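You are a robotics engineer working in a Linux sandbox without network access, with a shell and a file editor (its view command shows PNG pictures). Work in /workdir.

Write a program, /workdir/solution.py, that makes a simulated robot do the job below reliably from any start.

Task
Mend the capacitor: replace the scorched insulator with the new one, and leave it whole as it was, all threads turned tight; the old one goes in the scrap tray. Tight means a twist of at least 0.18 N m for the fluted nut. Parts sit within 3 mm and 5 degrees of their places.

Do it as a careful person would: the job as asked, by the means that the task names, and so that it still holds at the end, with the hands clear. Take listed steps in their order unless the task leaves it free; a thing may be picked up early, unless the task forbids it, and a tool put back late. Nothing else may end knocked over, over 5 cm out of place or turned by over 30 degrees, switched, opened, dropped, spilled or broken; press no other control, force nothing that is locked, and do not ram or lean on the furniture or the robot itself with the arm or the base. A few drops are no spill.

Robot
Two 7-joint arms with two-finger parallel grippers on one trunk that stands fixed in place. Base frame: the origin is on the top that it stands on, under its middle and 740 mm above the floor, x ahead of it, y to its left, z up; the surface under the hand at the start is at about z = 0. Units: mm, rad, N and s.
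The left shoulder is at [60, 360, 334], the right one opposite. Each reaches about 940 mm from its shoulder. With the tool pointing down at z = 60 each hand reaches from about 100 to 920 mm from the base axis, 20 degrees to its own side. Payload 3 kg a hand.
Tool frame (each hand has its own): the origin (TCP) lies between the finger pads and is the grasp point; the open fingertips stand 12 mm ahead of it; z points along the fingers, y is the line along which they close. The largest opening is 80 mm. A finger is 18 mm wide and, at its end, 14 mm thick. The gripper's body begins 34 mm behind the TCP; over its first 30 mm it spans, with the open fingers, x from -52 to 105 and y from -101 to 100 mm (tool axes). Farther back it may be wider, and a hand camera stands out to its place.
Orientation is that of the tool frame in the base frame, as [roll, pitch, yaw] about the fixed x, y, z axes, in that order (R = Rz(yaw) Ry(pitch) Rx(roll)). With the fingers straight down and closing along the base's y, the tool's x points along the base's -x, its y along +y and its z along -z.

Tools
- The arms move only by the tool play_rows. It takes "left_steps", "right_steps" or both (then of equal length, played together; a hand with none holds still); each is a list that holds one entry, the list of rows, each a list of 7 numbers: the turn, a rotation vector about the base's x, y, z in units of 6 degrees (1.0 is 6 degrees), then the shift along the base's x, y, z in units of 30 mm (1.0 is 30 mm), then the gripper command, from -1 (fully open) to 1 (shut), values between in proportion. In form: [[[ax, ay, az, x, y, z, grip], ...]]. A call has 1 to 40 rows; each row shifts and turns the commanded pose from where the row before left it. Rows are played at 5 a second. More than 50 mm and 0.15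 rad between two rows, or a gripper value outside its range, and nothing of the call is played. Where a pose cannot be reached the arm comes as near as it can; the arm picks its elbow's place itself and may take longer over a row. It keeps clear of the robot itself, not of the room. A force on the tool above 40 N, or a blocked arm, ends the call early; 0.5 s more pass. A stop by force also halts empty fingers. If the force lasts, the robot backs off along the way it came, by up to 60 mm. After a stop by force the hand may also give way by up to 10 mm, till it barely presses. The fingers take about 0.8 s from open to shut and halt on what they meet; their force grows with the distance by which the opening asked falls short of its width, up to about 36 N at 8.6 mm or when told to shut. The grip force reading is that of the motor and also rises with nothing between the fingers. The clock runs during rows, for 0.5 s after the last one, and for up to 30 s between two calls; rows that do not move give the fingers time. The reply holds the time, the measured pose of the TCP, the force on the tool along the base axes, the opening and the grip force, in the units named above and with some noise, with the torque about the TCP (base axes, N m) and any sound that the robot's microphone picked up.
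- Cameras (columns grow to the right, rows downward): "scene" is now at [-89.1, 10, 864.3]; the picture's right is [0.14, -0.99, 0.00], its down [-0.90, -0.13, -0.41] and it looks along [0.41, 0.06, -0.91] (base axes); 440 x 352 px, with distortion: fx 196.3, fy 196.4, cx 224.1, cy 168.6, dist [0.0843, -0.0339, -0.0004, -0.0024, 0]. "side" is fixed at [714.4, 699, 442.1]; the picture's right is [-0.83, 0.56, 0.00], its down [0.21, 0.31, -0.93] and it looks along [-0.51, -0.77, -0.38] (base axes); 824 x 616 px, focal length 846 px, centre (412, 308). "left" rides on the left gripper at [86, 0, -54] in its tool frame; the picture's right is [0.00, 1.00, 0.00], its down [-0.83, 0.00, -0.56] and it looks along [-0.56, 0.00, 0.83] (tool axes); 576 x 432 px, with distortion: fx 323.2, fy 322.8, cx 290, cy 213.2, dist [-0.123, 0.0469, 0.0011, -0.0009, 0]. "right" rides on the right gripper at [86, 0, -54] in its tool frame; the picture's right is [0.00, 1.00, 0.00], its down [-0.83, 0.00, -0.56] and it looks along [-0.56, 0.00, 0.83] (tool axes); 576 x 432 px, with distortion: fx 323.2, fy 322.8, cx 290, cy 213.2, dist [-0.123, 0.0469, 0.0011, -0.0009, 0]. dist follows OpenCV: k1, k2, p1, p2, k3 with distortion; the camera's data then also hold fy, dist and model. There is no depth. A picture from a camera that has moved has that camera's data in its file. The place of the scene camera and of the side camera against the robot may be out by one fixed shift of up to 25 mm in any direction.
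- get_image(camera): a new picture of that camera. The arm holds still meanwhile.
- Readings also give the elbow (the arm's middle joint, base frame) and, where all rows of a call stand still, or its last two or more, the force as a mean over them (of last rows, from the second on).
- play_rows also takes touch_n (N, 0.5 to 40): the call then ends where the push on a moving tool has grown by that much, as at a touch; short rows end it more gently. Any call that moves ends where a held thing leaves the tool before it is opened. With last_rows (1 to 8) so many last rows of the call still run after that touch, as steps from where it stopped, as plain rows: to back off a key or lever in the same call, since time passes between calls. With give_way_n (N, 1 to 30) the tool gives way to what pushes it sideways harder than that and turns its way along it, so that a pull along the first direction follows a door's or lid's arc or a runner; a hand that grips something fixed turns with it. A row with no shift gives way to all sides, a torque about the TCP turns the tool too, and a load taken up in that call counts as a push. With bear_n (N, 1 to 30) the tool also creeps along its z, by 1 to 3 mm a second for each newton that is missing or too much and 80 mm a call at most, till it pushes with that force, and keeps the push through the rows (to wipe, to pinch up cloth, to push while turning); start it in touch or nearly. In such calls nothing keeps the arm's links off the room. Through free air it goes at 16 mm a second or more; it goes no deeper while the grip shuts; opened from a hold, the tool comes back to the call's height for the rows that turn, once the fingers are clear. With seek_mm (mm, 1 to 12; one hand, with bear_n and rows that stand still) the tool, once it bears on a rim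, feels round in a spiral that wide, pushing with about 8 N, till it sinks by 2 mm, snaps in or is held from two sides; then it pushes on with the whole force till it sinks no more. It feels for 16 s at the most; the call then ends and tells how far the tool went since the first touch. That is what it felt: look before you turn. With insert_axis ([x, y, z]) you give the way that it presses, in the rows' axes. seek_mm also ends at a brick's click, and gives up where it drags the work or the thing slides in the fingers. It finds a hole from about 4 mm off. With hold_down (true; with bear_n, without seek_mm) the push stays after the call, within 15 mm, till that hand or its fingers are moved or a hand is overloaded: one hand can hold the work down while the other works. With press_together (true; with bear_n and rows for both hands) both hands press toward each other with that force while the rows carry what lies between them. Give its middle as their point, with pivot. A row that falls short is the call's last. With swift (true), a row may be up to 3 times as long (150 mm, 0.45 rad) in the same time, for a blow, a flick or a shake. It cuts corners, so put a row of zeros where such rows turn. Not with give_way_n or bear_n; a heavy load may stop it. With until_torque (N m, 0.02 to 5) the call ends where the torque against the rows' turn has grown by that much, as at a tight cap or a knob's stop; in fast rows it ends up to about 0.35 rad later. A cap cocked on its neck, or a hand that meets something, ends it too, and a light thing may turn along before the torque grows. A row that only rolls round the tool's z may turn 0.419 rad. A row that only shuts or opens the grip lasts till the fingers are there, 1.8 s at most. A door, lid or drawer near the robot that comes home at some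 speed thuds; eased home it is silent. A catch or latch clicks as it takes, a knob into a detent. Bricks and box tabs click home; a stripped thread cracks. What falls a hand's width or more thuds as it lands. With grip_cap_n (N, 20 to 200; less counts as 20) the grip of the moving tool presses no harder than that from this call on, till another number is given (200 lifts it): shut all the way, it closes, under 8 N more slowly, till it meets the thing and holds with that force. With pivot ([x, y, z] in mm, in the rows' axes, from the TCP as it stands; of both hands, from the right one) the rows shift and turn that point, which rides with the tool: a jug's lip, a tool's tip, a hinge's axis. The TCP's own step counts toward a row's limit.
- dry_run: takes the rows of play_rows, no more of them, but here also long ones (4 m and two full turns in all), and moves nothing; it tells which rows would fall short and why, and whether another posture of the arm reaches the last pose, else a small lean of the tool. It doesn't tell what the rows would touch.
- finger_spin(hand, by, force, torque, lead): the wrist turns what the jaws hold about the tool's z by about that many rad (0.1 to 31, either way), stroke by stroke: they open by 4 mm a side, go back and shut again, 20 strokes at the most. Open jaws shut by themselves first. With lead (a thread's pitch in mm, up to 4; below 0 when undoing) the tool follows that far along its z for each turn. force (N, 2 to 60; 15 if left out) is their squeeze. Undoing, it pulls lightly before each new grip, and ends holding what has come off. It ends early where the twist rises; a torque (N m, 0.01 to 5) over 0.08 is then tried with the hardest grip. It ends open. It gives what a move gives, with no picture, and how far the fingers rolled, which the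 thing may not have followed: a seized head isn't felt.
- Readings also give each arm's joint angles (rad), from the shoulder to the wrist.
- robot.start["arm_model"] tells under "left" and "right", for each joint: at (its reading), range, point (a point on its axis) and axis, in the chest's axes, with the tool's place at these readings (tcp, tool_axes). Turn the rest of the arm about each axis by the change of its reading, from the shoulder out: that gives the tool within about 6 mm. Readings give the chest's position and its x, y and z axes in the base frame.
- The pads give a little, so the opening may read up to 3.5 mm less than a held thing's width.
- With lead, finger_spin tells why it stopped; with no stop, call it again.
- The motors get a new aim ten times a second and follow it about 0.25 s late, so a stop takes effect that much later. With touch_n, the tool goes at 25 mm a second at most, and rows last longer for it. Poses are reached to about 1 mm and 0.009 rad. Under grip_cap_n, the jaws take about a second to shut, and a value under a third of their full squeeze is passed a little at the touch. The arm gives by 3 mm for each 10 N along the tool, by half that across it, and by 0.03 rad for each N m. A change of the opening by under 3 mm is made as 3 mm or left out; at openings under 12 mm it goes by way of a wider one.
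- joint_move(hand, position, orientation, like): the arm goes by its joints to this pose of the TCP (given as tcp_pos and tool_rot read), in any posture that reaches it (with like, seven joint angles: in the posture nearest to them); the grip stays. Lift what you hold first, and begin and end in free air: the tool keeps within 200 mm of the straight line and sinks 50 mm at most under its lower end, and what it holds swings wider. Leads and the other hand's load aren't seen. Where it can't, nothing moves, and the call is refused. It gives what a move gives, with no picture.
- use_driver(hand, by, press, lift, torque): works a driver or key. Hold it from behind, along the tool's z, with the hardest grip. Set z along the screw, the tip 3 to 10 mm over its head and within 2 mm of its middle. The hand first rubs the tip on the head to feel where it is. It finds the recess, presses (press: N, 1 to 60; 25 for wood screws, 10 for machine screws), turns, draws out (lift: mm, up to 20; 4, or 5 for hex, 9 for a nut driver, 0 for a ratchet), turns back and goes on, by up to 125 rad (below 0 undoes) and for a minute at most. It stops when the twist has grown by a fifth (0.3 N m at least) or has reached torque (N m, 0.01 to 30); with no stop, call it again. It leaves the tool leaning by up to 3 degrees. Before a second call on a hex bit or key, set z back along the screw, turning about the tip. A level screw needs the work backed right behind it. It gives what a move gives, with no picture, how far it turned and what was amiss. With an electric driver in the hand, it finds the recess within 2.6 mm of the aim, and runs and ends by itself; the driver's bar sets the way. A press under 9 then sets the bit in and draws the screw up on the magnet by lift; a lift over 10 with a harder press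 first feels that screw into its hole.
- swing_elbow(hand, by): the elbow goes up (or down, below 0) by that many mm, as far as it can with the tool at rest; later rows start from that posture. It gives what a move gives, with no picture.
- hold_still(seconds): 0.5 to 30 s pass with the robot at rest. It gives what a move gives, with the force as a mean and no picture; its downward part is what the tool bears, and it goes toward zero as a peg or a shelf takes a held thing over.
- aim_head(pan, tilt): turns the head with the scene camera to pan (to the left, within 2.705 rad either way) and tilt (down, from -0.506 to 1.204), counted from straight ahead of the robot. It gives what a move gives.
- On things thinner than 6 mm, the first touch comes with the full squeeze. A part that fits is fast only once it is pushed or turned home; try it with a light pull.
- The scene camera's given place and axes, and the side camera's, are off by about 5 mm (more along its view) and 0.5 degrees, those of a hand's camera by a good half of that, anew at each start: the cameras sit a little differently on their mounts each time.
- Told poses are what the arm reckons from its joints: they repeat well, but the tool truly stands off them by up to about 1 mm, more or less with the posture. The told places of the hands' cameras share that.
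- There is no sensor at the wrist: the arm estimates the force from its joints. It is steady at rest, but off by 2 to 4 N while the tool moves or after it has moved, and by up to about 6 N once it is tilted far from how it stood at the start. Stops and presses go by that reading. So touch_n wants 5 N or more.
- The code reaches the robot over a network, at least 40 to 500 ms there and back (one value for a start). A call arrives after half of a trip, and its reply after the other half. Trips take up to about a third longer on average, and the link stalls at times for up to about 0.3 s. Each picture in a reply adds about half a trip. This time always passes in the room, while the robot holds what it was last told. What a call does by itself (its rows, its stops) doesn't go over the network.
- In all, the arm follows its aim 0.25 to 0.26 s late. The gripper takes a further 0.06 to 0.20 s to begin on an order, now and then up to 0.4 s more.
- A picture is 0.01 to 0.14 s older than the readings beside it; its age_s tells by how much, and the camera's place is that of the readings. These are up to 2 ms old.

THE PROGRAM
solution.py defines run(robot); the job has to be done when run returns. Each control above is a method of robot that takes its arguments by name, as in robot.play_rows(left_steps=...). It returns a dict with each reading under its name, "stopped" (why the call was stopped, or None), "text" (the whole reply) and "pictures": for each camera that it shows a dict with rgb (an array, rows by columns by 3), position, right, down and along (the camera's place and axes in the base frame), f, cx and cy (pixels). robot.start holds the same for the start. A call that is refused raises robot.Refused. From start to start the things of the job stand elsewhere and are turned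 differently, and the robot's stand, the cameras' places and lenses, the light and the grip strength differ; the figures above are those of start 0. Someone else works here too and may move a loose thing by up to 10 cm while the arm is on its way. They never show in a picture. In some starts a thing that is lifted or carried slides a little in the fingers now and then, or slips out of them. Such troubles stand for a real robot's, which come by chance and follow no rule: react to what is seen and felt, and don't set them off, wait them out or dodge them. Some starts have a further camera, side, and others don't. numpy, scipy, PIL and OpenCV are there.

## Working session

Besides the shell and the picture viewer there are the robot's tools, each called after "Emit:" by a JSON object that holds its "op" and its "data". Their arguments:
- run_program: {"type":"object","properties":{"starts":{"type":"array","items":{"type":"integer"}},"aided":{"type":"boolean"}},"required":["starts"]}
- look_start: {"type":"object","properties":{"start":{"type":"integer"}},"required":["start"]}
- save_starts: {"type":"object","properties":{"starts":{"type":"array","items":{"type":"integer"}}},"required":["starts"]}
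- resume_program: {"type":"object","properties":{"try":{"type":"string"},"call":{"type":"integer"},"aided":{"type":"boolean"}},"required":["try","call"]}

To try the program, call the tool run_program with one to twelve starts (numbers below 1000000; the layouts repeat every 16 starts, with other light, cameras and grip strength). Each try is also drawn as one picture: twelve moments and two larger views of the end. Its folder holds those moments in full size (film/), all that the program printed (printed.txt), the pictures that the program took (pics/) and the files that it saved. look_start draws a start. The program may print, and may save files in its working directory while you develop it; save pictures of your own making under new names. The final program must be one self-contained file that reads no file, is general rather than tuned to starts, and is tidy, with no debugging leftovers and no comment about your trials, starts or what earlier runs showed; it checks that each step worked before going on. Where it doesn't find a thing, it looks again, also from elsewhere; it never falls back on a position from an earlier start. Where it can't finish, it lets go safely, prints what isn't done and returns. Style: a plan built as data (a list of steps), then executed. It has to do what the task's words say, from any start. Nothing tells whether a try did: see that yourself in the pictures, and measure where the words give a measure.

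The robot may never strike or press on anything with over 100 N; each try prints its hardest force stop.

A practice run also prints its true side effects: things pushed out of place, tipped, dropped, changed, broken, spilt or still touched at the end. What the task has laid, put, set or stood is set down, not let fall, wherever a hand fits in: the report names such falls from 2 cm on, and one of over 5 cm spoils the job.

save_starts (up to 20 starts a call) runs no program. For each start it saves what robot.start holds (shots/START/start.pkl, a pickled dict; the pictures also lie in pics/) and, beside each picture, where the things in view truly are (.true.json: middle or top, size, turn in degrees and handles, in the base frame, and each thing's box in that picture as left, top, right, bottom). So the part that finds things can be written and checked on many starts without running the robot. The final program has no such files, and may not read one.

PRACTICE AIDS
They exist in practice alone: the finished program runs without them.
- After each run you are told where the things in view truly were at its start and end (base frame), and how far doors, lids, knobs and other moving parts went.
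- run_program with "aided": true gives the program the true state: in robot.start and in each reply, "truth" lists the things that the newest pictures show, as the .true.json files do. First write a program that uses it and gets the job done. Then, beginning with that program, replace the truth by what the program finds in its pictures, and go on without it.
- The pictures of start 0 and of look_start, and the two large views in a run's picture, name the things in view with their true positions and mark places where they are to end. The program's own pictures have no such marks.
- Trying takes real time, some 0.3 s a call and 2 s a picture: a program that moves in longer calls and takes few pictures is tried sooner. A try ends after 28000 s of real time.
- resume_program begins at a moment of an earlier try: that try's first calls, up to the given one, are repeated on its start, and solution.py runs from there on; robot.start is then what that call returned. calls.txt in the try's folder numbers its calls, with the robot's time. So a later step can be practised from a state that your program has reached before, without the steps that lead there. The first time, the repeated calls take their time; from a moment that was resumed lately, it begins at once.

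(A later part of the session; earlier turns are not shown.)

```bash
cd /workdir && cat src/c_bench.py
```

```text
# ---------------------------------------------------------------- the bench

XS, YS = np.arange(-40.0, 800, 4), np.arange(-560.0, 640, 4)
CELLS = lattice(XS, YS).reshape(len(XS), len(YS), 2)
OUTLOOKS = ((400, 60, -0.6), (480, -40, 0.1), (330, -60, 1.5), (250, 220, 1.9))   # spot on the table, hand's yaw
UNKNOWN_HEIGHT = 45   # what the hand always passes over


def cell_values(values, xy):
    i, j = (np.clip(np.rint((xy[..., k] - t[0]) / 4).astype(int), 0, len(t) - 1) for k, t in enumerate((XS, YS)))
    return values[i, j]


def seen_from(pose, xy):
    """Points of the base frame in the frame of the pose."""
    return (xy - pose[:2]) @ frame(yaw=pose[3])[:2, :2]


def covers(thing, xy, margin=0.0):
    """Whether all these points lie within the thing's footprint, widened by the margin."""
    return (np.abs(seen_from(thing.pose, xy)) < np.array([thing.kind.length, thing.kind.width]) / 2 + margin).all()


def relief(pose, kind, solids, margin):
    """A map of how high the solids of a thing at this pose stand, each widened by the margin."""
    heights = np.full(CELLS.shape[:2], -np.inf)
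    near = np.abs(CELLS - pose[:2]).max(-1) < 0.6 * kind.length + 2 * margin + 30
    local = seen_from(pose, CELLS[near])
    heights[near] = pose[2] + np.max([solid.heights(local, margin) for solid in bodies(solids)], 0)
    return heights


def footprint(kind, margin=0.0):
    return lattice(*(ticks(-size / 2 - margin, size / 2 + margin, 12) for size in (kind.length, kind.width)))


def wound_ways(pose, step):
    """The pose under every yaw that differs from its own by whole steps."""
    turns = step * np.arange(-math.ceil(8 / step), math.ceil(8 / step) + 1)
    return np.array([*pose[:3], wrap(pose[3])]) + np.outer(turns, TURN)


def slid_along(poses, play):
    """The poses, each also shifted along its own x by up to play; and how far each is shifted."""
    slides = ticks(-play, play, 5)
    slid = np.repeat(poses, len(slides), 0)
    slid[:, :2] = spread_out(poses, lattice(slides, [0])).reshape(-1, 2)
    return slid, np.tile(np.abs(slides), len(poses))


class Bench:
    """What is where, how to see it, and how to get about among it."""

    def __init__(self, robot):
        self.robot = robot
        self.right = self.arm = Arm(robot, "right", "left", parking=(-0.4, 400))
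        self.left = Arm(robot, "left", "right", parking=(1.9, 520))
        self.leaflet = Thing("leaflet", LEAFLET)
        self.capacitor = Thing("capacitor", CHASSIS)
        self.tray = Thing("scrap tray", TRAY)
        self.things = {thing.name: thing for thing in (
            self.leaflet, self.capacitor, self.tray,
            Thing("new insulator", NEW_INSULATOR, seat=(0, 48)),
            Thing("scorched insulator", OLD_INSULATOR, seat=(0, 48), mounted=True),
            Thing("terminal plate", TERMINAL_PLATE, seat=(0, 53), mounted=True),
            Thing("clamp bridge", BRIDGE, seat=(0, 59), mounted=True),
            Thing("first nut", NUT, seat=(STUDS[0], 69), mounted=True),
            Thing("second nut", NUT, seat=(STUDS[1], 69), mounted=True))}
        self.bare = None   # a map of the bare table
        self.twist = 0.0   # turns the hand a little for each new go, so that it sees things from elsewhere

    # what is where

    def mounted(self):
        return [thing for thing in self.things.values() if thing.mounted]

    def standing(self):
        """The things that are known to lie about by themselves."""
        return [thing for thing in self.things.values()
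                if thing.pose is not None and not thing.mounted and thing is not self.arm.load]

    def seat_of(self, part, chassis=None):
        chassis = self.capacitor.pose if chassis is None else chassis
        return chassis + [*part.seat[0] * heading(chassis[3]), part.seat[1], 0]

    def pose_of(self, thing):
        return self.seat_of(thing) + thing.lift * UP if thing.mounted else thing.pose

    def shape(self, thing):
        solids = list(thing.kind.solids)
        for part in self.mounted() if thing is self.capacitor else ():
            z = part.seat[1] + part.lift
            solids += [replace(solid, x=solid.x + part.seat[0], bottom=solid.bottom + z, top=solid.top + z)
                       for solid in bodies(part.kind.solids)]
        return solids

    def levels(self, thing, xy, reach):
        """The heights at which the thing could lie within reach of xy."""
        levels = [REST_HEIGHT, 0.0] if thing.kind is NEW_INSULATOR else [0.0]
        for other, level in ((self.tray, TRAY_FLOOR), (self.capacitor, BASE_TOP)):
            if thing.seat and other.pose is not None and covers(other, xy, reach):
                levels.append(level)
        return levels

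    def level_of(self, thing):
        """The height of the thing's underside: that of what it lies on, if that is known."""
        pose = self.pose_of(thing)
        level = min(self.levels(thing, pose[:2], 0), key=lambda z: abs(z - pose[2]))
        return level if abs(level - pose[2]) < 1.5 + 2 * self.arm.doubt else pose[2]

    def heights(self, margin, without=()):
        """A map of how high the things stand, each widened by the margin."""
        heights = np.full(CELLS.shape[:2], -np.inf)
        for thing in self.standing():
            if thing not in without:
                heights = np.maximum(heights, relief(thing.pose, thing.kind, self.shape(thing), margin))
        return heights

    def floor(self, arm, places, points, margin, without=()):
        """For each place the height under which these points of the hand, or the forearm, would meet a thing."""
        heights, outward = self.heights(margin, without), np.array(places)
        outward[..., 3] = arm.azimuth(outward)
        return np.maximum(*((cell_values(heights, spread_out(at, parts)) - parts[:, 2]).max(-1)
                            for at, parts in ((places, points), (outward, FOREARM))))

    # getting about

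    def route(self, goal):
        """A path to above the goal that passes over everything, and no higher than need be."""
        ways, points = self.arm.ways_to(goal), self.arm.underside()
        levels = np.maximum(self.floor(self.arm, ways, points, 15).max(1) + 15, UNKNOWN_HEIGHT - points[:, 2].min())
        best = (np.maximum(levels, ways[0, :, 2].min()) + np.arange(len(ways))).argmin()
        ways[best, :, 2] = np.maximum(ways[best, :, 2], levels[best])
        return ways[best]

    def rise(self, z):
        """Go straight up to z, feeling the way out from among things."""
        arm, points = self.arm, self.arm.underside()
        clear = min(z, max(self.floor(arm, arm.goal, points, 3) + 3, 20 - points[:, 2].min()))
        if clear > arm.goal[2] + 1 and arm.feel(clear, force=12) and arm.feel(clear, pace=2, force=12):
            raise Setback("the hand was held back on its way up")
        if z > arm.goal[2] + 1:
            arm.follow(at_height(arm.goal, z), pace=20)

    def travel(self, goal):
        """Go over everything to the goal, or as near above it as things allow."""
        arm, path, points = self.arm, self.route(goal), self.arm.underside()
        self.rise(path[0, 2])
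        arm.follow(*path)
        if arm.goal[2] > max(self.floor(arm, arm.goal, points, 30), -points[:, 2].min()) + 35:
            arm.straighten()

    def choose(self, places, costs, purpose):
        """The cheapest of the places that the arm can get to."""
        arm = self.arm
        costs = np.where(arm.reaches(places), costs + 4 * np.abs(places[:, 3] - arm.goal[3]), np.inf)
        for _ in range(8):
            if not np.isfinite(costs).any():
                break
            best = places[costs.argmin()]
            way = [*self.route(best)[1::2], best + 25 * UP, best]
            if arm.rows_in_reach(way) == len(way):
                return best
            costs[np.linalg.norm((places - best) * [1, 1, 1, 80], axis=1) < 20] = np.inf
        raise Setback(f"the {arm.side} hand has no way to {purpose}")

    def use(self, arm):
        """Park the working arm, if it is the other one."""
        if arm is not self.arm:
            self.rise(self.arm.parking[2])
            self.travel(self.arm.parking)
            self.arm = arm

    # seeing

    def look_at(self, xy, z, yaw, ahead=25.0, aside=0.0):
        """Take a picture with the spot xy about that far ahead of the hand and to either side of it."""
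        arm = self.arm
        x, y, yaws = lattice(ahead + np.arange(-30, 91, 15), np.arange(-165, 166, 15),
                             yaw + np.arange(-40, 41) * math.pi / 16).T
        c, s = np.cos(yaws), np.sin(yaws)
        places = np.column_stack([xy[0] - c * x + s * y, xy[1] - s * x - c * y, np.full(len(x), z), yaws])
        costs = (np.abs(x - ahead) + 1.5 * np.abs(np.abs(y) - aside) + 70 * np.abs(wrap(yaws - yaw))
                 + 0.05 * np.linalg.norm(places - arm.goal, axis=1))
        able = arm.reaches(places, margin=8)
        places, costs = places[able], costs[able]
        costs += 3 * np.maximum(self.floor(arm, places, arm.underside(), 15) + 15 - z, 0)
        self.travel(self.choose(places, costs, "look from"))
        return arm.look()

    def seen_past(self, view, thing):
        """The view with all that may hide the thing: fingers, load, leaflet and capacitor."""
        screens = [(inverse(view.hand) @ frame(*other.pose), bodies(self.shape(other)))
                   for other in (self.leaflet, self.capacitor) if other is not thing and other in self.standing()]
        if self.arm.load:
            screens.append((frame(*self.arm.hold), bodies(self.arm.load.kind.solids)))
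        return view.screened_by(view.screens + screens)

    def believable(self, thing, pose):
        """Whether the thing would lie on something at this pose, and not where the leaflet or its twin is."""
        if thing is not self.leaflet and self.leaflet.pose is not None and covers(self.leaflet, pose[:2], 8):
            return False
        twins = [self.pose_of(other) for other in self.standing() + self.mounted()
                 if other is not thing and other.kind.solids == thing.kind.solids and self.capacitor.pose is not None]
        return (np.abs(np.subtract(self.levels(thing, pose[:2], 0), pose[2])).min() < 1.5 + 2 * self.arm.doubt
                and all(np.linalg.norm((pose - twin)[:2]) > 15 for twin in twins))

    def recognise(self, thing, views, reach=130.0):
        """Look for the thing in the views, round about where it was last. Returns whether it was found."""
        last, kind, doubt, solids = thing.pose, thing.kind, self.arm.doubt, self.shape(thing)
        views = [self.seen_past(view, thing) for view in views]
        known = last is not None and not thing.lost
        if known:
            support, pose = fit(views, solids, on_table, last, leeway(kind, doubt))
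            if support > kind.sure + 0.1 and self.believable(thing, pose):
                thing.pose = pose
                return True
        middle = last if last is not None and reach < 300 else np.array([350, 50, 0, -math.pi / 2])
        enough = kind.sure * (0.6 if doubt > 2 and len(views) > 1 else 1.0)
        for support, pose in spot(views, kind, solids, middle, reach, self.levels(thing, middle[:2], reach), doubt):
            as_known = known and np.linalg.norm((pose - last)[:2]) < 15
            if support > enough and self.believable(thing, pose) and (as_known or has_hue(views, kind, pose)):
                thing.pose, thing.lost = pose, False
                return True
        return False

    def survey(self, *things):
        """Look over the whole table, each time from a little elsewhere, for the things and for bare table."""
        outlooks = sorted(OUTLOOKS, key=lambda outlook: outlook[2], reverse=bool(self.arm.goal[3] > 0.8))
        views = [self.look_at((x, y), 400, yaw + self.twist, ahead=110) for x, y, yaw in outlooks]
        missing = [thing.name for thing in things if not self.recognise(thing, views, reach=420)]
        if missing:
            raise Setback("not found: " + ", ".join(missing))
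        beside = [spread_out(thing.pose, thing.kind.border[:, :2] + 30 * thing.kind.border[:, 2:4])
                  for thing in self.standing() if thing is not self.leaflet]
        borne = np.vstack([spread_out(thing.pose, footprint(thing.kind, 40)) for thing in self.standing()]
                          + [self.left.base + 60, self.right.base - 60])
        amid = ((CELLS > borne.min(0)) & (CELLS < borne.max(0))).all(-1)
        self.bare = amid & bare_table([self.seen_past(view, None) for view in views], XS, YS, np.vstack(beside))

    def hunt(self, thing):
        """Look for a thing that isn't where it was: from higher up, from other sides, then all over."""
        aside, yaw = 120.0 if self.arm.load else 0.0, self.arm.goal[3] + self.twist
        for turn in (0.0, 2.1, -2.1):
            view = self.look_at(thing.pose[:2], 260, yaw + turn, ahead=50, aside=aside)
            if self.recognise(thing, [view], reach=200):
                return
        self.survey(thing)

    def track_down(self, part):
        """Find a part that has fallen: back on the studs, or anywhere else."""
        yaw = self.arm.goal[3] + self.twist
        views = [self.look_at(part.pose[:2], 220, yaw + turn, ahead=45) for turn in (0.0, 2.1, -2.1)]
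        if np.linalg.norm((part.pose - self.capacitor.pose)[:2]) < 150 and self.recognise(self.capacitor, views):
            seat, past = self.seat_of(part), [self.seen_past(view, part) for view in views]
            starts = [seat + lift * UP for lift in ((0, 4, 8, 12) if part.kind is NUT else (0,))]
            support, pose = best_fits(past, part.kind.solids, on_table, starts, [1, 1, 2, 0.01])[0]
            if support > part.kind.sure and np.linalg.norm((pose - seat)[:2]) < 3 and has_hue(past, part.kind, pose):
                part.mounted, part.lost, part.lift = True, False, max(pose[2] - seat[2], 0.0) * (part.kind is NUT)
                return
        if not self.recognise(part, views, reach=170):
            self.survey(part)

    def sight(self, thing, view):
        """Update the thing's pose from the view. Returns whether it was about where it was thought to be."""
        before = thing.pose
        if not self.recognise(thing, [view]):
            self.hunt(thing)
            return False
        return np.linalg.norm((thing.pose - before) * [1, 1, 0, 80]) < 20

    def calibrate(self, thing):
        """Find how the working hand's camera truly sits, from pictures of one thing from all sides."""
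        arm, views, poses, first_yaw = self.arm, [], [], self.arm.goal[3] + self.twist
        level = self.level_of(thing)
        for above, turn in ((215, 0.0), (135, 1.5), (105, 3.0), (135, -1.5), (95, 0.0)):
            view = self.look_at(thing.pose[:2], level + thing.kind.height / 2 + above, first_yaw + turn, ahead=35)
            if self.sight(thing, view):
                views.append(self.seen_past(view, thing))
                poses.append(thing.pose)
            elif poses and np.linalg.norm((thing.pose - poses[-1])[:2]) > 25:
                views, poses = [], []
        if len(views) < 4:
            raise Setback(f"too few good pictures of the {thing.name} to calibrate the camera")
        equations = [np.hstack([-np.eye(3)[:, :2], view.hand[:3, :3]]) for view in views] + [0.05 * np.eye(5)[2:]]
        sides = [[0, 0, level] - pose[:3] for pose in poses] + [np.zeros(3)]
        x, y, *shift = np.linalg.lstsq(np.vstack(equations), np.concatenate(sides), rcond=None)[0]
        support, found = fit(views, self.shape(thing),
                             lambda p, view: inverse(view.hand @ frame(*p[4:]) @ arm.mount) @ frame(*p[:4]),
                             [x, y, level, poses[-1][3], *shift, 0, 0, 0],
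                             [3, 3, 0.01, 0.03, 3, 3, 3, 0.006, 0.006, 0.006], (6, 4, 3, 2, 2))
        if support < 0.65:
            raise Setback("the pictures for the camera's calibration do not agree")
        arm.mount, arm.doubt, thing.pose = frame(*found[4:]) @ arm.mount, 1.0, found[:4]

    def check_hold(self, view):
        """Measure how the load sits in the fingers. Returns whether the picture shows that clearly."""
        arm, kind = self.arm, self.arm.load.kind
        spread = (3, 0.7, 2, 0.02, 0.04, 0.01) if kind.period else (0.1, 0.7, 3, 1e-6, 0.01, 0.01)
        support, hold = fit([view], kind.solids, in_hand, arm.hold, spread)
        if support < 0.7:
            slides = (lattice(ticks(-18, 18, 3), (-6, -3, 0, 3), (-0.2, -0.1, -0.05, 0, 0.05, 0.1, 0.2)) if kind.period
                      else lattice(ticks(-4, 4, 2), ticks(-8, 4, 2), [0]))
            starts = [arm.hold + [x, 0, z, 0, pitch, 0] for x, z, pitch in slides]
            support, hold = max((support, hold), best_fits([view], kind.solids, in_hand, starts, spread)[0],
                                key=lambda found: found[0])
        if support > kind.sure:
            arm.hold = hold
        return support > kind.sure

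    def in_place(self, part, view):
        """Whether the view shows the part on its seat."""
        seat = self.seat_of(part)
        above = [(inverse(view.hand) @ frame(*self.pose_of(other)), bodies(other.kind.solids))
                 for other in self.mounted() if other.seat[1] > part.seat[1]]
        view = view.screened_by(view.screens + above)
        support, pose = fit([view], part.kind.solids, on_table, seat, [1, 1, 0.03, 0.01])
        return support > 0.4 and np.linalg.norm((pose - seat) * [1, 1, 1, 50]) < 2.8
```

```bash
cd /workdir && cat src/d_handling.py
```

```text
# ---------------------------------------------------------------- handling

class Handling(Bench):
    """Picking parts up, setting them down and turning nuts."""

    # picking up

    def grip_level(self, thing):
        level = self.level_of(thing)
        return level + thing.kind.grip.height - thing.kind.grip.spare * (level > BASE_TOP and not thing.fell)

    def grasps(self, thing, arm):
        """The places at which the arm could take the thing, and how awkward each is."""
        grip, pose, z = thing.kind.grip, self.pose_of(thing), self.grip_level(thing)
        places, slides = slid_along(wound_ways(at_height(pose, z), math.pi if grip.play else 0.05), grip.play)
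        costs = 3 * slides + 12 * np.abs(wrap(places[:, 3] - pose[3])) * bool(grip.play)
        own = (thing, self.capacitor if thing.mounted else self.tray if self.level_of(thing) == TRAY_FLOOR else None)
        able, easy = (arm.reaches(places, 3 + more)
                      & (self.floor(arm, places, hand_underside(grip.opening), 4 + more, own) < z) for more in (0, 10))
        return places[able], (costs + 20 * ~easy)[able]

    def home_in(self, thing, grasp):
        """Come down over the grasp, correcting it from pictures. Returns it, or None if the thing has moved."""
        arm = self.arm
        self.rise(self.route(grasp + 95 * UP)[0, 2])
        arm.set_jaws(thing.kind.grip.opening)
        self.travel(grasp + 95 * UP)
        for above in (95, 40):
            if above < 95:
                arm.follow(at_height(grasp, arm.goal[2]))
                if arm.feel(grasp[2] + above) and arm.feel(grasp[2] + above, pace=2):
                    raise Setback(f"the hand met something above the {thing.name}")
            before = self.pose_of(thing)
            if not self.sight(self.capacitor if thing.mounted else thing, arm.look()):
                return None
            now = self.pose_of(thing)
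            turn = wrap(now[3] - before[3], math.pi) if thing.kind.grip.play else 0.0
            xy = now[:2] + frame(yaw=turn)[:2, :2] @ (grasp - before)[:2]
            grasp = np.array([*xy, self.grip_level(thing), grasp[3] + turn])
        return grasp

    def approach(self, thing):
        """Bring the open fingers round the thing."""
        arm = self.arm
        for _ in range(5):
            if not len(self.grasps(thing, arm)[0]):
                self.hunt(self.capacitor if thing.mounted else thing)
            grasp = self.home_in(thing, self.choose(*self.grasps(thing, arm), f"grip the {thing.name}"))
            if grasp is not None:
                arm.settle(grasp + 40 * UP)
                arm.feel(grasp[2] + 6)
                for _ in range(2):
                    if not arm.feel(grasp[2], pace=2) or arm.goal[2] < grasp[2] + 2:
                        return
                raise Setback(f"the fingers met something on their way round the {thing.name}")
        raise Setback(f"the {thing.name} was not where the pictures had shown it")

    def pick(self, part):
        self.approach(part)
        self.arm.shut_on(part)
        self.lift_off(part)

    def lift_off(self, part):
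        """Lift the gripped part clear of the studs or of what it lay on."""
        arm, was_mounted, low = self.arm, part.mounted, self.arm.goal[2]
        part.pose = self.pose_of(part)
        arm.take_up(part)
        clear = low + (self.capacitor.pose[2] + STUD_TOP + 10 - part.pose[2] if was_mounted else 25)
        if arm.feel(clear, pace=4, force=12):
            arm.feel(arm.goal[2] - 3, pace=2)
            if arm.feel(clear, pace=2, force=14):
                arm.feel(low, pace=2)
                arm.let_go()
                part.mounted = was_mounted
                raise Setback(f"the {part.name} would not come away")
        part.lift = 0.0

    def sits_well(self):
        """Whether the load is held level and by its middle."""
        clear = self.check_hold(self.arm.look())
        x, _, z, _, pitch, _ = self.arm.hold
        return clear and abs(x) < (18 if self.arm.load.kind.period else 4) and abs(pitch) < 0.07 and -19.5 < z < -3

    def fetch(self, part):
        """Get the part into the right hand, level and by its middle, if need be by way of the table."""
        for _ in range(4):
            if not self.arm.load:
                able = [arm for arm in (self.right, self.left) if len(self.grasps(part, arm)[0])]
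                self.use(able[0] if able and not part.mounted else self.right)
                if self.arm.doubt > 2:
                    self.calibrate(part)
                self.pick(part)
            if self.sits_well() and self.arm is self.right:
                return
            self.lay_aside(part)
        raise Setback(f"the {part.name} would not sit well in the fingers")

    # setting down

    def berths(self, part):
        """The poses on bare table at which the right hand can lay and take the part, and how awkward each is."""
        def jaws(kind):
            return Box(22, kind.grip.opening + 28, 0, 1)

        kind, free = part.kind, self.bare & np.isinf(self.heights(6, [part]))
        for other in self.things.values():
            if other is not part and other.berth is not None:
                free &= np.isinf(relief(other.berth, other.kind, [*other.kind.solids, jaws(other.kind)], 4))
        room = cv2.distanceTransform(free.astype(np.uint8), cv2.DIST_L2, 5) * 4
        spots, yaws = CELLS[::3, ::3][room[::3, ::3] > kind.width / 2 + 6], np.arange(-16, 25) * math.pi / 8
        poses = np.column_stack([np.repeat(spots, len(yaws), 0), np.zeros(len(spots) * len(yaws)),
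                                 np.tile(yaws, len(spots))])
        poses = poses[self.right.reaches(poses + kind.grip.height * UP, 20)]
        needed = np.vstack([footprint(kind), lattice((-11, 11), np.array([-0.5, 0.5]) * jaws(kind).width)])
        elbow_room = cell_values(room, spread_out(poses, needed)).min(-1)
        poses, elbow_room = poses[elbow_room > 5], elbow_room[elbow_room > 5]
        able, easy = (self.floor(self.right, poses, hand_underside(kind.grip.opening), margin, [part]) < 8
                      for margin in (14, 35))
        costs = (0.15 * np.linalg.norm(poses[:, :2] - self.capacitor.pose[:2], axis=1) + 25 * ~easy
                 + 2 * np.maximum(24 - elbow_room, 0) + 3 * np.abs(poses[:, 3] - self.capacitor.pose[3]))
        return poses[able], costs[able]

    def set_down(self, place, gap=14.0):
        """Lower the load at the place till it touches, and let go. Returns False if it met something else."""
        arm = self.arm
        self.travel(place + 30 * UP)
        droop = abs(math.sin(arm.hold[4])) * arm.load.kind.length / 2
        part, level = arm.load, place[2] + arm.hold[2]
        if not -6 < arm.touch_down(max(place[2], level + 12), early=7 + droop) < 3 + droop:
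            return False
        arm.let_go(gap)
        part.pose[2] = level
        self.rise(arm.goal[2] + 40)
        return True

    def lay_aside(self, part):
        """Set the held part down on bare table, where the right hand can take it again."""
        arm = self.arm
        for _ in range(4):
            poses, costs = self.berths(part)
            poses = np.vstack([poses + turn * TURN for turn in (0, -math.pi, math.pi, -2 * math.pi)])
            places, costs = arm.places_for(poses + arm.hold[3] * TURN), np.tile(costs, 4)
            costs[~arm.reaches(places, 15) | (self.floor(arm, places, arm.underside(), 5) > places[:, 2])] = np.inf
            place = self.choose(places, costs, f"lay the {part.name} aside")
            if self.set_down(place):
                part.berth = part.pose
                return
            self.bare &= np.linalg.norm(CELLS - place[:2], axis=-1) > part.kind.length / 2 + 30
        raise Setback(f"the {part.name} met something wherever it was to be laid")

    def sight_past_load(self, thing):
        """Look at the thing from beside it, so that the load doesn't hide it."""
        arm = self.arm
        for _ in range(4):
            ways = arm.places_for(wound_ways(thing.pose, math.pi))
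            yaw = ways[(np.abs(ways[:, 3] - arm.goal[3]) + 10 * ~arm.reaches(ways)).argmin(), 3]
            if self.sight(thing, self.look_at(thing.pose[:2], 150, yaw, aside=105 if arm.load.kind.period else 0)):
                return
        raise Setback(f"the {thing.name} was not where the pictures had shown it")

    def lower_onto_studs(self, part):
        """Thread the held part onto the studs and lower it as far as it goes. Returns its height over its seat."""
        arm, is_nut = self.arm, part.kind is NUT
        self.sight_past_load(self.capacitor)
        seats = wound_ways(self.seat_of(part), 0.05 if is_nut else math.pi)
        places = arm.places_for(seats)
        costs = 12 * np.abs(wrap(seats[:, 3] - self.capacitor.pose[3])) * (not is_nut) + 20 * ~arm.reaches(places, 12)
        costs[self.floor(arm, places, arm.underside(), 8, [self.capacitor]) > places[:, 2]] = np.inf
        yaw = self.choose(places, costs, f"put the {part.name} on")[3]

        def over_seat(height):
            seat = self.seat_of(part) + height * UP
            seat[3] = yaw + arm.hold[3] + (0.0 if is_nut else wrap(seat[3] - arm.hold[3] - yaw, math.pi))
            return arm.places_for(seat)

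        studs = STUD_TOP - part.seat[1]
        self.travel(over_seat(studs + 15))
        view = arm.look()
        if not self.check_hold(view):
            raise Setback(f"the {part.name} has shifted in the fingers")
        if is_nut and not self.sight(self.capacitor, view):
            raise Setback("the capacitor has moved")
        arm.settle(over_seat(studs + 7))
        if arm.feel(over_seat(studs - 8)[2], pace=1.5, force=6.5):
            arm.seek()
        if arm.place[2] > over_seat(studs - 5)[2]:
            raise Setback(f"the {part.name} did not find the studs")
        height = THREAD_LENGTH + 1 if is_nut else 0.0
        return height + arm.touch_down(over_seat(height)[2])

    # nuts

    def sweeps(self, nut, chassis=None, margin=3.0):
        """The unbroken runs of places through which the right hand can roll on the nut."""
        places = wound_ways(self.seat_of(nut, chassis) + NUT.grip.height * UP, 0.05)
        able = self.right.reaches(places, margin)
        able &= self.floor(self.right, places, hand_underside(NUT.grip.opening), 10, [self.capacitor]) < places[:, 2]
        return [places[first:last] for first, last in np.flatnonzero(np.diff([0, *able, 0])).reshape(-1, 2)]

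    def stroke_range(self, nut):
        """With the fingers round the nut: the least and the most yaw that the hand can roll to."""
        arm, ends = self.arm, []
        run = min(self.sweeps(nut, margin=0), key=lambda run: np.abs(run[:, 3] - arm.goal[3]).min(), default=[arm.goal])
        for end in (run[0][3], run[-1][3]):
            way = np.linspace(arm.goal, [*arm.goal[:3], end], 38)
            ends.append(way[max(arm.rows_in_reach(way) - 1, 0), 3])
        low, high = ends[0] + 0.1, ends[1] - 0.1
        if high - low < 0.4:
            raise Setback(f"the hand has no room to turn the {nut.name}")
        return low, min(high, low + 4.4)

    def measure_lift(self, nut):
        """With the open fingers round the nut: see how far above its seat it stands."""
        view, before = self.arm.look(), self.capacitor.pose
        if not self.recognise(self.capacitor, [view]) or np.linalg.norm((self.capacitor.pose - before)[:2]) > 5:
            raise Setback("the capacitor has moved")
        seat = self.seat_of(nut)
        stud = (inverse(view.hand) @ frame(*seat), [Peg(2.9, 0, STUD_TOP - nut.seat[1])])
        starts = [seat + lift * UP for lift in (nut.lift, 0, 2, 4, 6, 8)]
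        support, pose = best_fits([view.screened_by(view.screens + [stud])], NUT.solids, on_table, starts,
                                  [0.05, 0.05, 2, 1e-6])[0]
        if support < 0.35:
            raise Setback(f"the {nut.name} is not to be seen between the fingers")
        nut.lift = float(np.clip(pose[2] - seat[2], 0, THREAD_LENGTH + 1))

    def reach_round(self, nut, yaw):
        """Roll the open fingers about the nut to the yaw, and centre them on it."""
        self.arm.roll(yaw)
        self.arm.settle(np.array([*self.pose_of(nut)[:3], yaw]) + NUT.grip.height * UP, within=0.8)

    def stroke(self, nut, start, end, press=0.0):
        """Grip the nut at the yaw start and turn it to end, following its thread."""
        arm = self.arm
        self.reach_round(nut, start)
        arm.shut_on(nut)
        lift = float(np.clip(nut.lift + (end - start) * PITCH / (2 * math.pi), 0, THREAD_LENGTH + 0.5))
        if press:
            arm.play([arm.goal - press * UP])
        arm.roll(end, np.clip(lift - nut.lift, -0.2 * abs(end - start), 0.2 * abs(end - start)))
        nut.lift = lift

    def unscrew(self, nut):
        """Turn the nut off its stud and lift it away."""
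        arm = self.arm
        self.approach(nut)
        low, high = self.stroke_range(nut)
        self.measure_lift(nut)
        unseen = 0.0
        for _ in range(math.ceil(20 * math.pi / (high - low))):
            self.stroke(nut, low, high)
            if nut.lift > THREAD_LENGTH - 1:
                place, z = arm.goal, arm.place[2]
                if not arm.feel(place[2] + 6, pace=1, force=6.5) and arm.place[2] > z + 4:
                    nut.lift += arm.place[2] - z
                    return self.lift_off(nut)
                arm.play(paced([arm.goal, place], 2, 1))
            arm.set_jaws(NUT.grip.opening - 2)
            unseen += high - low
            if unseen > 8:
                unseen = 0.0
                self.measure_lift(nut)
        raise Setback(f"the {nut.name} did not come off its stud")

    def run_down(self, nut, low, high):
        """With the fingers round the nut: turn it down its thread till it is nearly home."""
        for _ in range(12):
            self.measure_lift(nut)
            if nut.lift < 0.8:
                return
            turn = min((nut.lift - 0.4) / PITCH * 2 * math.pi, 2 * 4.4)
            strokes = math.ceil(turn / (high - low) - 0.01)
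            for _ in range(strokes):
                self.stroke(nut, high, high - turn / strokes, press=1.0 if nut.lift > THREAD_LENGTH - 1.5 else 0.0)
                self.arm.set_jaws(NUT.grip.opening - 2)
        raise Setback(f"the {nut.name} did not run down its thread")
```

```bash
cd /workdir && cat src/e_job.py
```

```text
# ---------------------------------------------------------------- the steps

class Job(Handling):
    """The steps of the plan. Each can be begun again after a setback, from whatever state that left."""

    home = None   # where the capacitor stood, if it had to be shifted

    def get_ready(self):
        """Raise both hands and park the left one."""
        for self.arm in (self.right, self.left):
            self.arm.follow(at_height(self.arm.goal, max(self.arm.goal[2], 380)))
        self.use(self.right)

    def workable(self, chassis, margin):
        """Whether the right hand can do all its work on a capacitor at this pose."""
        places = wound_ways(chassis + 60 * UP, math.pi)
        able = self.right.reaches(places, margin)
        if able.any():
            able &= self.floor(self.right, places, hand_underside(80), 12, [self.capacitor]) < 60
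        return able.any() and all(any(np.ptp(run[:, 3]) > 1.0 for run in self.sweeps(nut, chassis, margin))
                                  for nut in self.things.values() if nut.kind is NUT)

    def shift_capacitor(self, pose):
        """Lift the whole capacitor just off the table by its post, and set it down at the pose."""
        arm, capacitor = self.arm, self.capacitor
        self.approach(capacitor)
        arm.shut_on(capacitor)
        arm.take_up(capacitor)
        start, goal = arm.goal, arm.places_for(pose)
        goal[2:] = start[2], start[3] + wrap(goal[3] - start[3], math.pi)
        arm.play(paced([start, start + 10 * UP, goal + 10 * UP], 3, 0.02))
        arm.play(paced([arm.goal, goal], 1.5, 1))
        arm.let_go()
        self.rise(arm.goal[2] + 70)
        if not self.sight(capacitor, arm.look()):
            raise Setback("the capacitor is not where it was set down")

    def make_room(self, capacitor):
        """Shift the capacitor a little, if it stands too near the robot for the hand."""
        if not self.workable(capacitor.pose, 2):
            own = np.isfinite(relief(capacitor.pose, CHASSIS, CHASSIS.solids, 25))
            free = (self.bare | own) & np.isinf(self.heights(15, [capacitor]))
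            shifts = sorted(lattice(ticks(-130, 130, 10), ticks(-130, 130, 10)), key=np.linalg.norm)
            for pose in (capacitor.pose + [*shift, 0, 0] for shift in shifts):
                if cell_values(free, spread_out(pose, footprint(CHASSIS, 4))).all() and self.workable(pose, 14):
                    break
            else:
                raise Setback("there is no room to work on the capacitor")
            if self.home is None:
                self.home = capacitor.pose
            self.shift_capacitor(pose)
            if not self.workable(capacitor.pose, 2):
                raise Setback("the capacitor still stands too near the robot")
        ways = wound_ways(capacitor.pose + 60 * UP, math.pi)
        ways = ways[self.right.reaches(ways, 2)]
        capacitor.pose[3] = ways[np.abs(ways[:, 3] - self.right.azimuth(capacitor.pose) - 0.8).argmin(), 3]

    def keep_room_for(self, *parts):
        """Choose a berth on the table for each of the parts that will need one, in this order."""
        for part in parts:
            if part.mounted or not (self.grasps(part, self.right)[1] < 45).any():
                poses, costs = self.berths(part)
                if not len(poses) and part.mounted:
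                    self.survey()
                    raise Setback(f"there is no room for the {part.name} on the table")
                part.berth = poses[costs.argmin()] if len(poses) else None

    def take_off(self, part):
        """Take the part off the capacitor and lay it aside."""
        if part.mounted and part.kind is NUT and not part.fell:
            self.unscrew(part)
        elif not self.arm.load:
            self.pick(part)
        self.check_hold(self.arm.look())
        self.lay_aside(part)

    def scrap(self, part):
        """Take the part off the capacitor and lay it in the scrap tray."""
        arm = self.right
        self.fetch(part)
        self.sight_past_load(self.tray)
        poses, slides = slid_along(wound_ways(at_height(self.tray.pose, TRAY_FLOOR), math.pi), 20)
        places = arm.places_for(poses)
        costs = slides + 30 * ~arm.reaches(places, 12)
        costs[self.floor(arm, places, arm.underside(), 8, [self.tray]) > places[:, 2]] = np.inf
        if not self.set_down(self.choose(places, costs, "get into the scrap tray"), gap=7):
            raise Setback(f"the {part.name} met something on its way into the tray")
        self.rise(130)
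        if not (self.recognise(part, [arm.look()]) and covers(self.tray, spread_out(part.pose, footprint(part.kind)))):
            raise Setback(f"the {part.name} is not to be seen in the tray")

    def put_on(self, part):
        """Put the part on the studs."""
        arm, is_nut = self.right, part.kind is NUT
        if not part.mounted or part.fell:
            self.fetch(part)
            height = self.lower_onto_studs(part)
            if not -3 < height < (THREAD_LENGTH + 5 if is_nut else 4):
                raise Setback(f"the {part.name} came to rest {height:.1f} mm above its seat")
            arm.let_go()
            part.mounted, part.lift, part.berth = True, min(height, THREAD_LENGTH + 1) if is_nut else 0.0, None
        if not is_nut:
            self.rise(150)
            view = arm.look()
            if not self.sight(self.capacitor, view):
                raise Setback("the capacitor has moved")
            if not self.in_place(part, view):
                part.mounted, part.lost, part.fell = False, True, True
                raise Setback(f"the {part.name} is not to be seen on its seat")

    def screw_tight(self, nut):
        """Run the nut down and turn it till the twist rises, give it a firm turn more, and try the twist again."""
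        arm, firm = self.right, False
        self.approach(nut)
        low, high = self.stroke_range(nut)
        self.run_down(nut, low, high)
        for torque in (0.3,) * 7 + (0.25,) * 3 + (0.21,) * 3:
            self.reach_round(nut, high)
            rolled = arm.spin(min(high - low, 2.0), torque)
            self.measure_lift(nut)
            tight = rolled is not None and nut.lift < 0.9
            if tight and firm and rolled < 0.4:
                nut.lift = 0.0
                return
            firm = tight
            if firm:
                self.stroke(nut, high, high - 0.4)
                arm.set_jaws(NUT.grip.opening)
        raise Setback(f"the {nut.name} did not come tight")

    def put_back(self, capacitor):
        """Set the capacitor where it stood, if it was shifted."""
        if self.home is not None:
            self.shift_capacitor(self.home)
            if np.linalg.norm((capacitor.pose - self.home)[:2]) > 15:
                raise Setback("the capacitor is not back where it stood")

    def inspect(self, capacitor):
        """See that every part sits in its place."""
        view = self.look_at(capacitor.pose[:2], 170, capacitor.pose[3], ahead=35)
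        if not self.sight(capacitor, view):
            raise Setback("the capacitor has moved")
        astray = [part.name for part in self.mounted() if not self.in_place(part, view)]
        if astray:
            raise Setback("not seen in its place: " + ", ".join(astray))

    def withdraw(self):
        self.rise(330)

    def recover(self):
        """After a setback: open empty fingers, come up out of the things, and find what has fallen."""
        arm = self.arm
        self.twist = wrap(self.twist + 0.31, 0.8)
        if arm.load is self.capacitor:
            arm.feel(CHASSIS.grip.height, pace=1.5, force=25)
            arm.let_go()
        if not arm.load and arm.opening < 20:
            arm.set_jaws(min(arm.width + 14, 80.0) if arm.width > 5 else 38.0)
        self.rise(self.route(arm.goal)[0, 2])
        for thing in self.things.values():
            if thing.lost:
                (self.hunt if thing is self.capacitor else self.track_down)(thing)

    def put_down(self):
        """Lay the load aside; where there is no room for that, set it on whatever is under the hand."""
        if self.arm.load:
            try:
                self.lay_aside(self.arm.load)
            finally:
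                if self.arm.load:
                    self.arm.touch_down(-self.arm.hold[2])
                    self.arm.let_go()

    def give_up(self):
        """Put down what is held, and leave the hands clear."""
        for ending in (self.recover, self.put_down, self.withdraw):
            try:
                ending()
            except (Setback, self.robot.Refused) as trouble:
                print(f"While letting go: {trouble}")


PLAN = [
    (Job.get_ready,),
    (Job.survey, "leaflet", "capacitor"),
    (Job.calibrate, "capacitor"),
    (Job.survey, "leaflet", "capacitor", "scrap tray", "new insulator"),
    (Job.make_room, "capacitor"),
    (Job.keep_room_for, "terminal plate", "clamp bridge", "new insulator", "first nut", "second nut"),
    (Job.take_off, "first nut"),
    (Job.take_off, "second nut"),
    (Job.take_off, "clamp bridge"),
    (Job.take_off, "terminal plate"),
    (Job.scrap, "scorched insulator"),
    (Job.put_on, "new insulator"),
    (Job.put_on, "terminal plate"),
    (Job.put_on, "clamp bridge"),
    (Job.put_on, "first nut"),
    (Job.screw_tight, "first nut"),
    (Job.put_on, "second nut"),
    (Job.screw_tight, "second nut"),
    (Job.put_back, "capacitor"),
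    (Job.inspect, "capacitor"),
    (Job.withdraw,),
]
GOES = 6


def title(step):
    return " ".join([step[0].__name__.replace("_", " "), ", ".join(step[1:])]).strip()


def carry_out(job, step):
    """Have up to GOES goes at a step. Returns whether it worked."""
    action, *names = step
    for go in range(GOES):
        try:
            if go:
                job.recover()
            action(job, *(job.things[name] for name in names))
            return True
        except (Setback, job.robot.Refused) as trouble:
            print(f"{title(step)}: {trouble}")
    return False


def run(robot):
    job = Job(robot)
    for number, step in enumerate(PLAN):
        if not carry_out(job, step):
            job.give_up()
            print("Not done: " + "; ".join(title(left) for left in PLAN[number:]))
            return
    print("The capacitor is mended and the scorched insulator lies in the scrap tray.")
```

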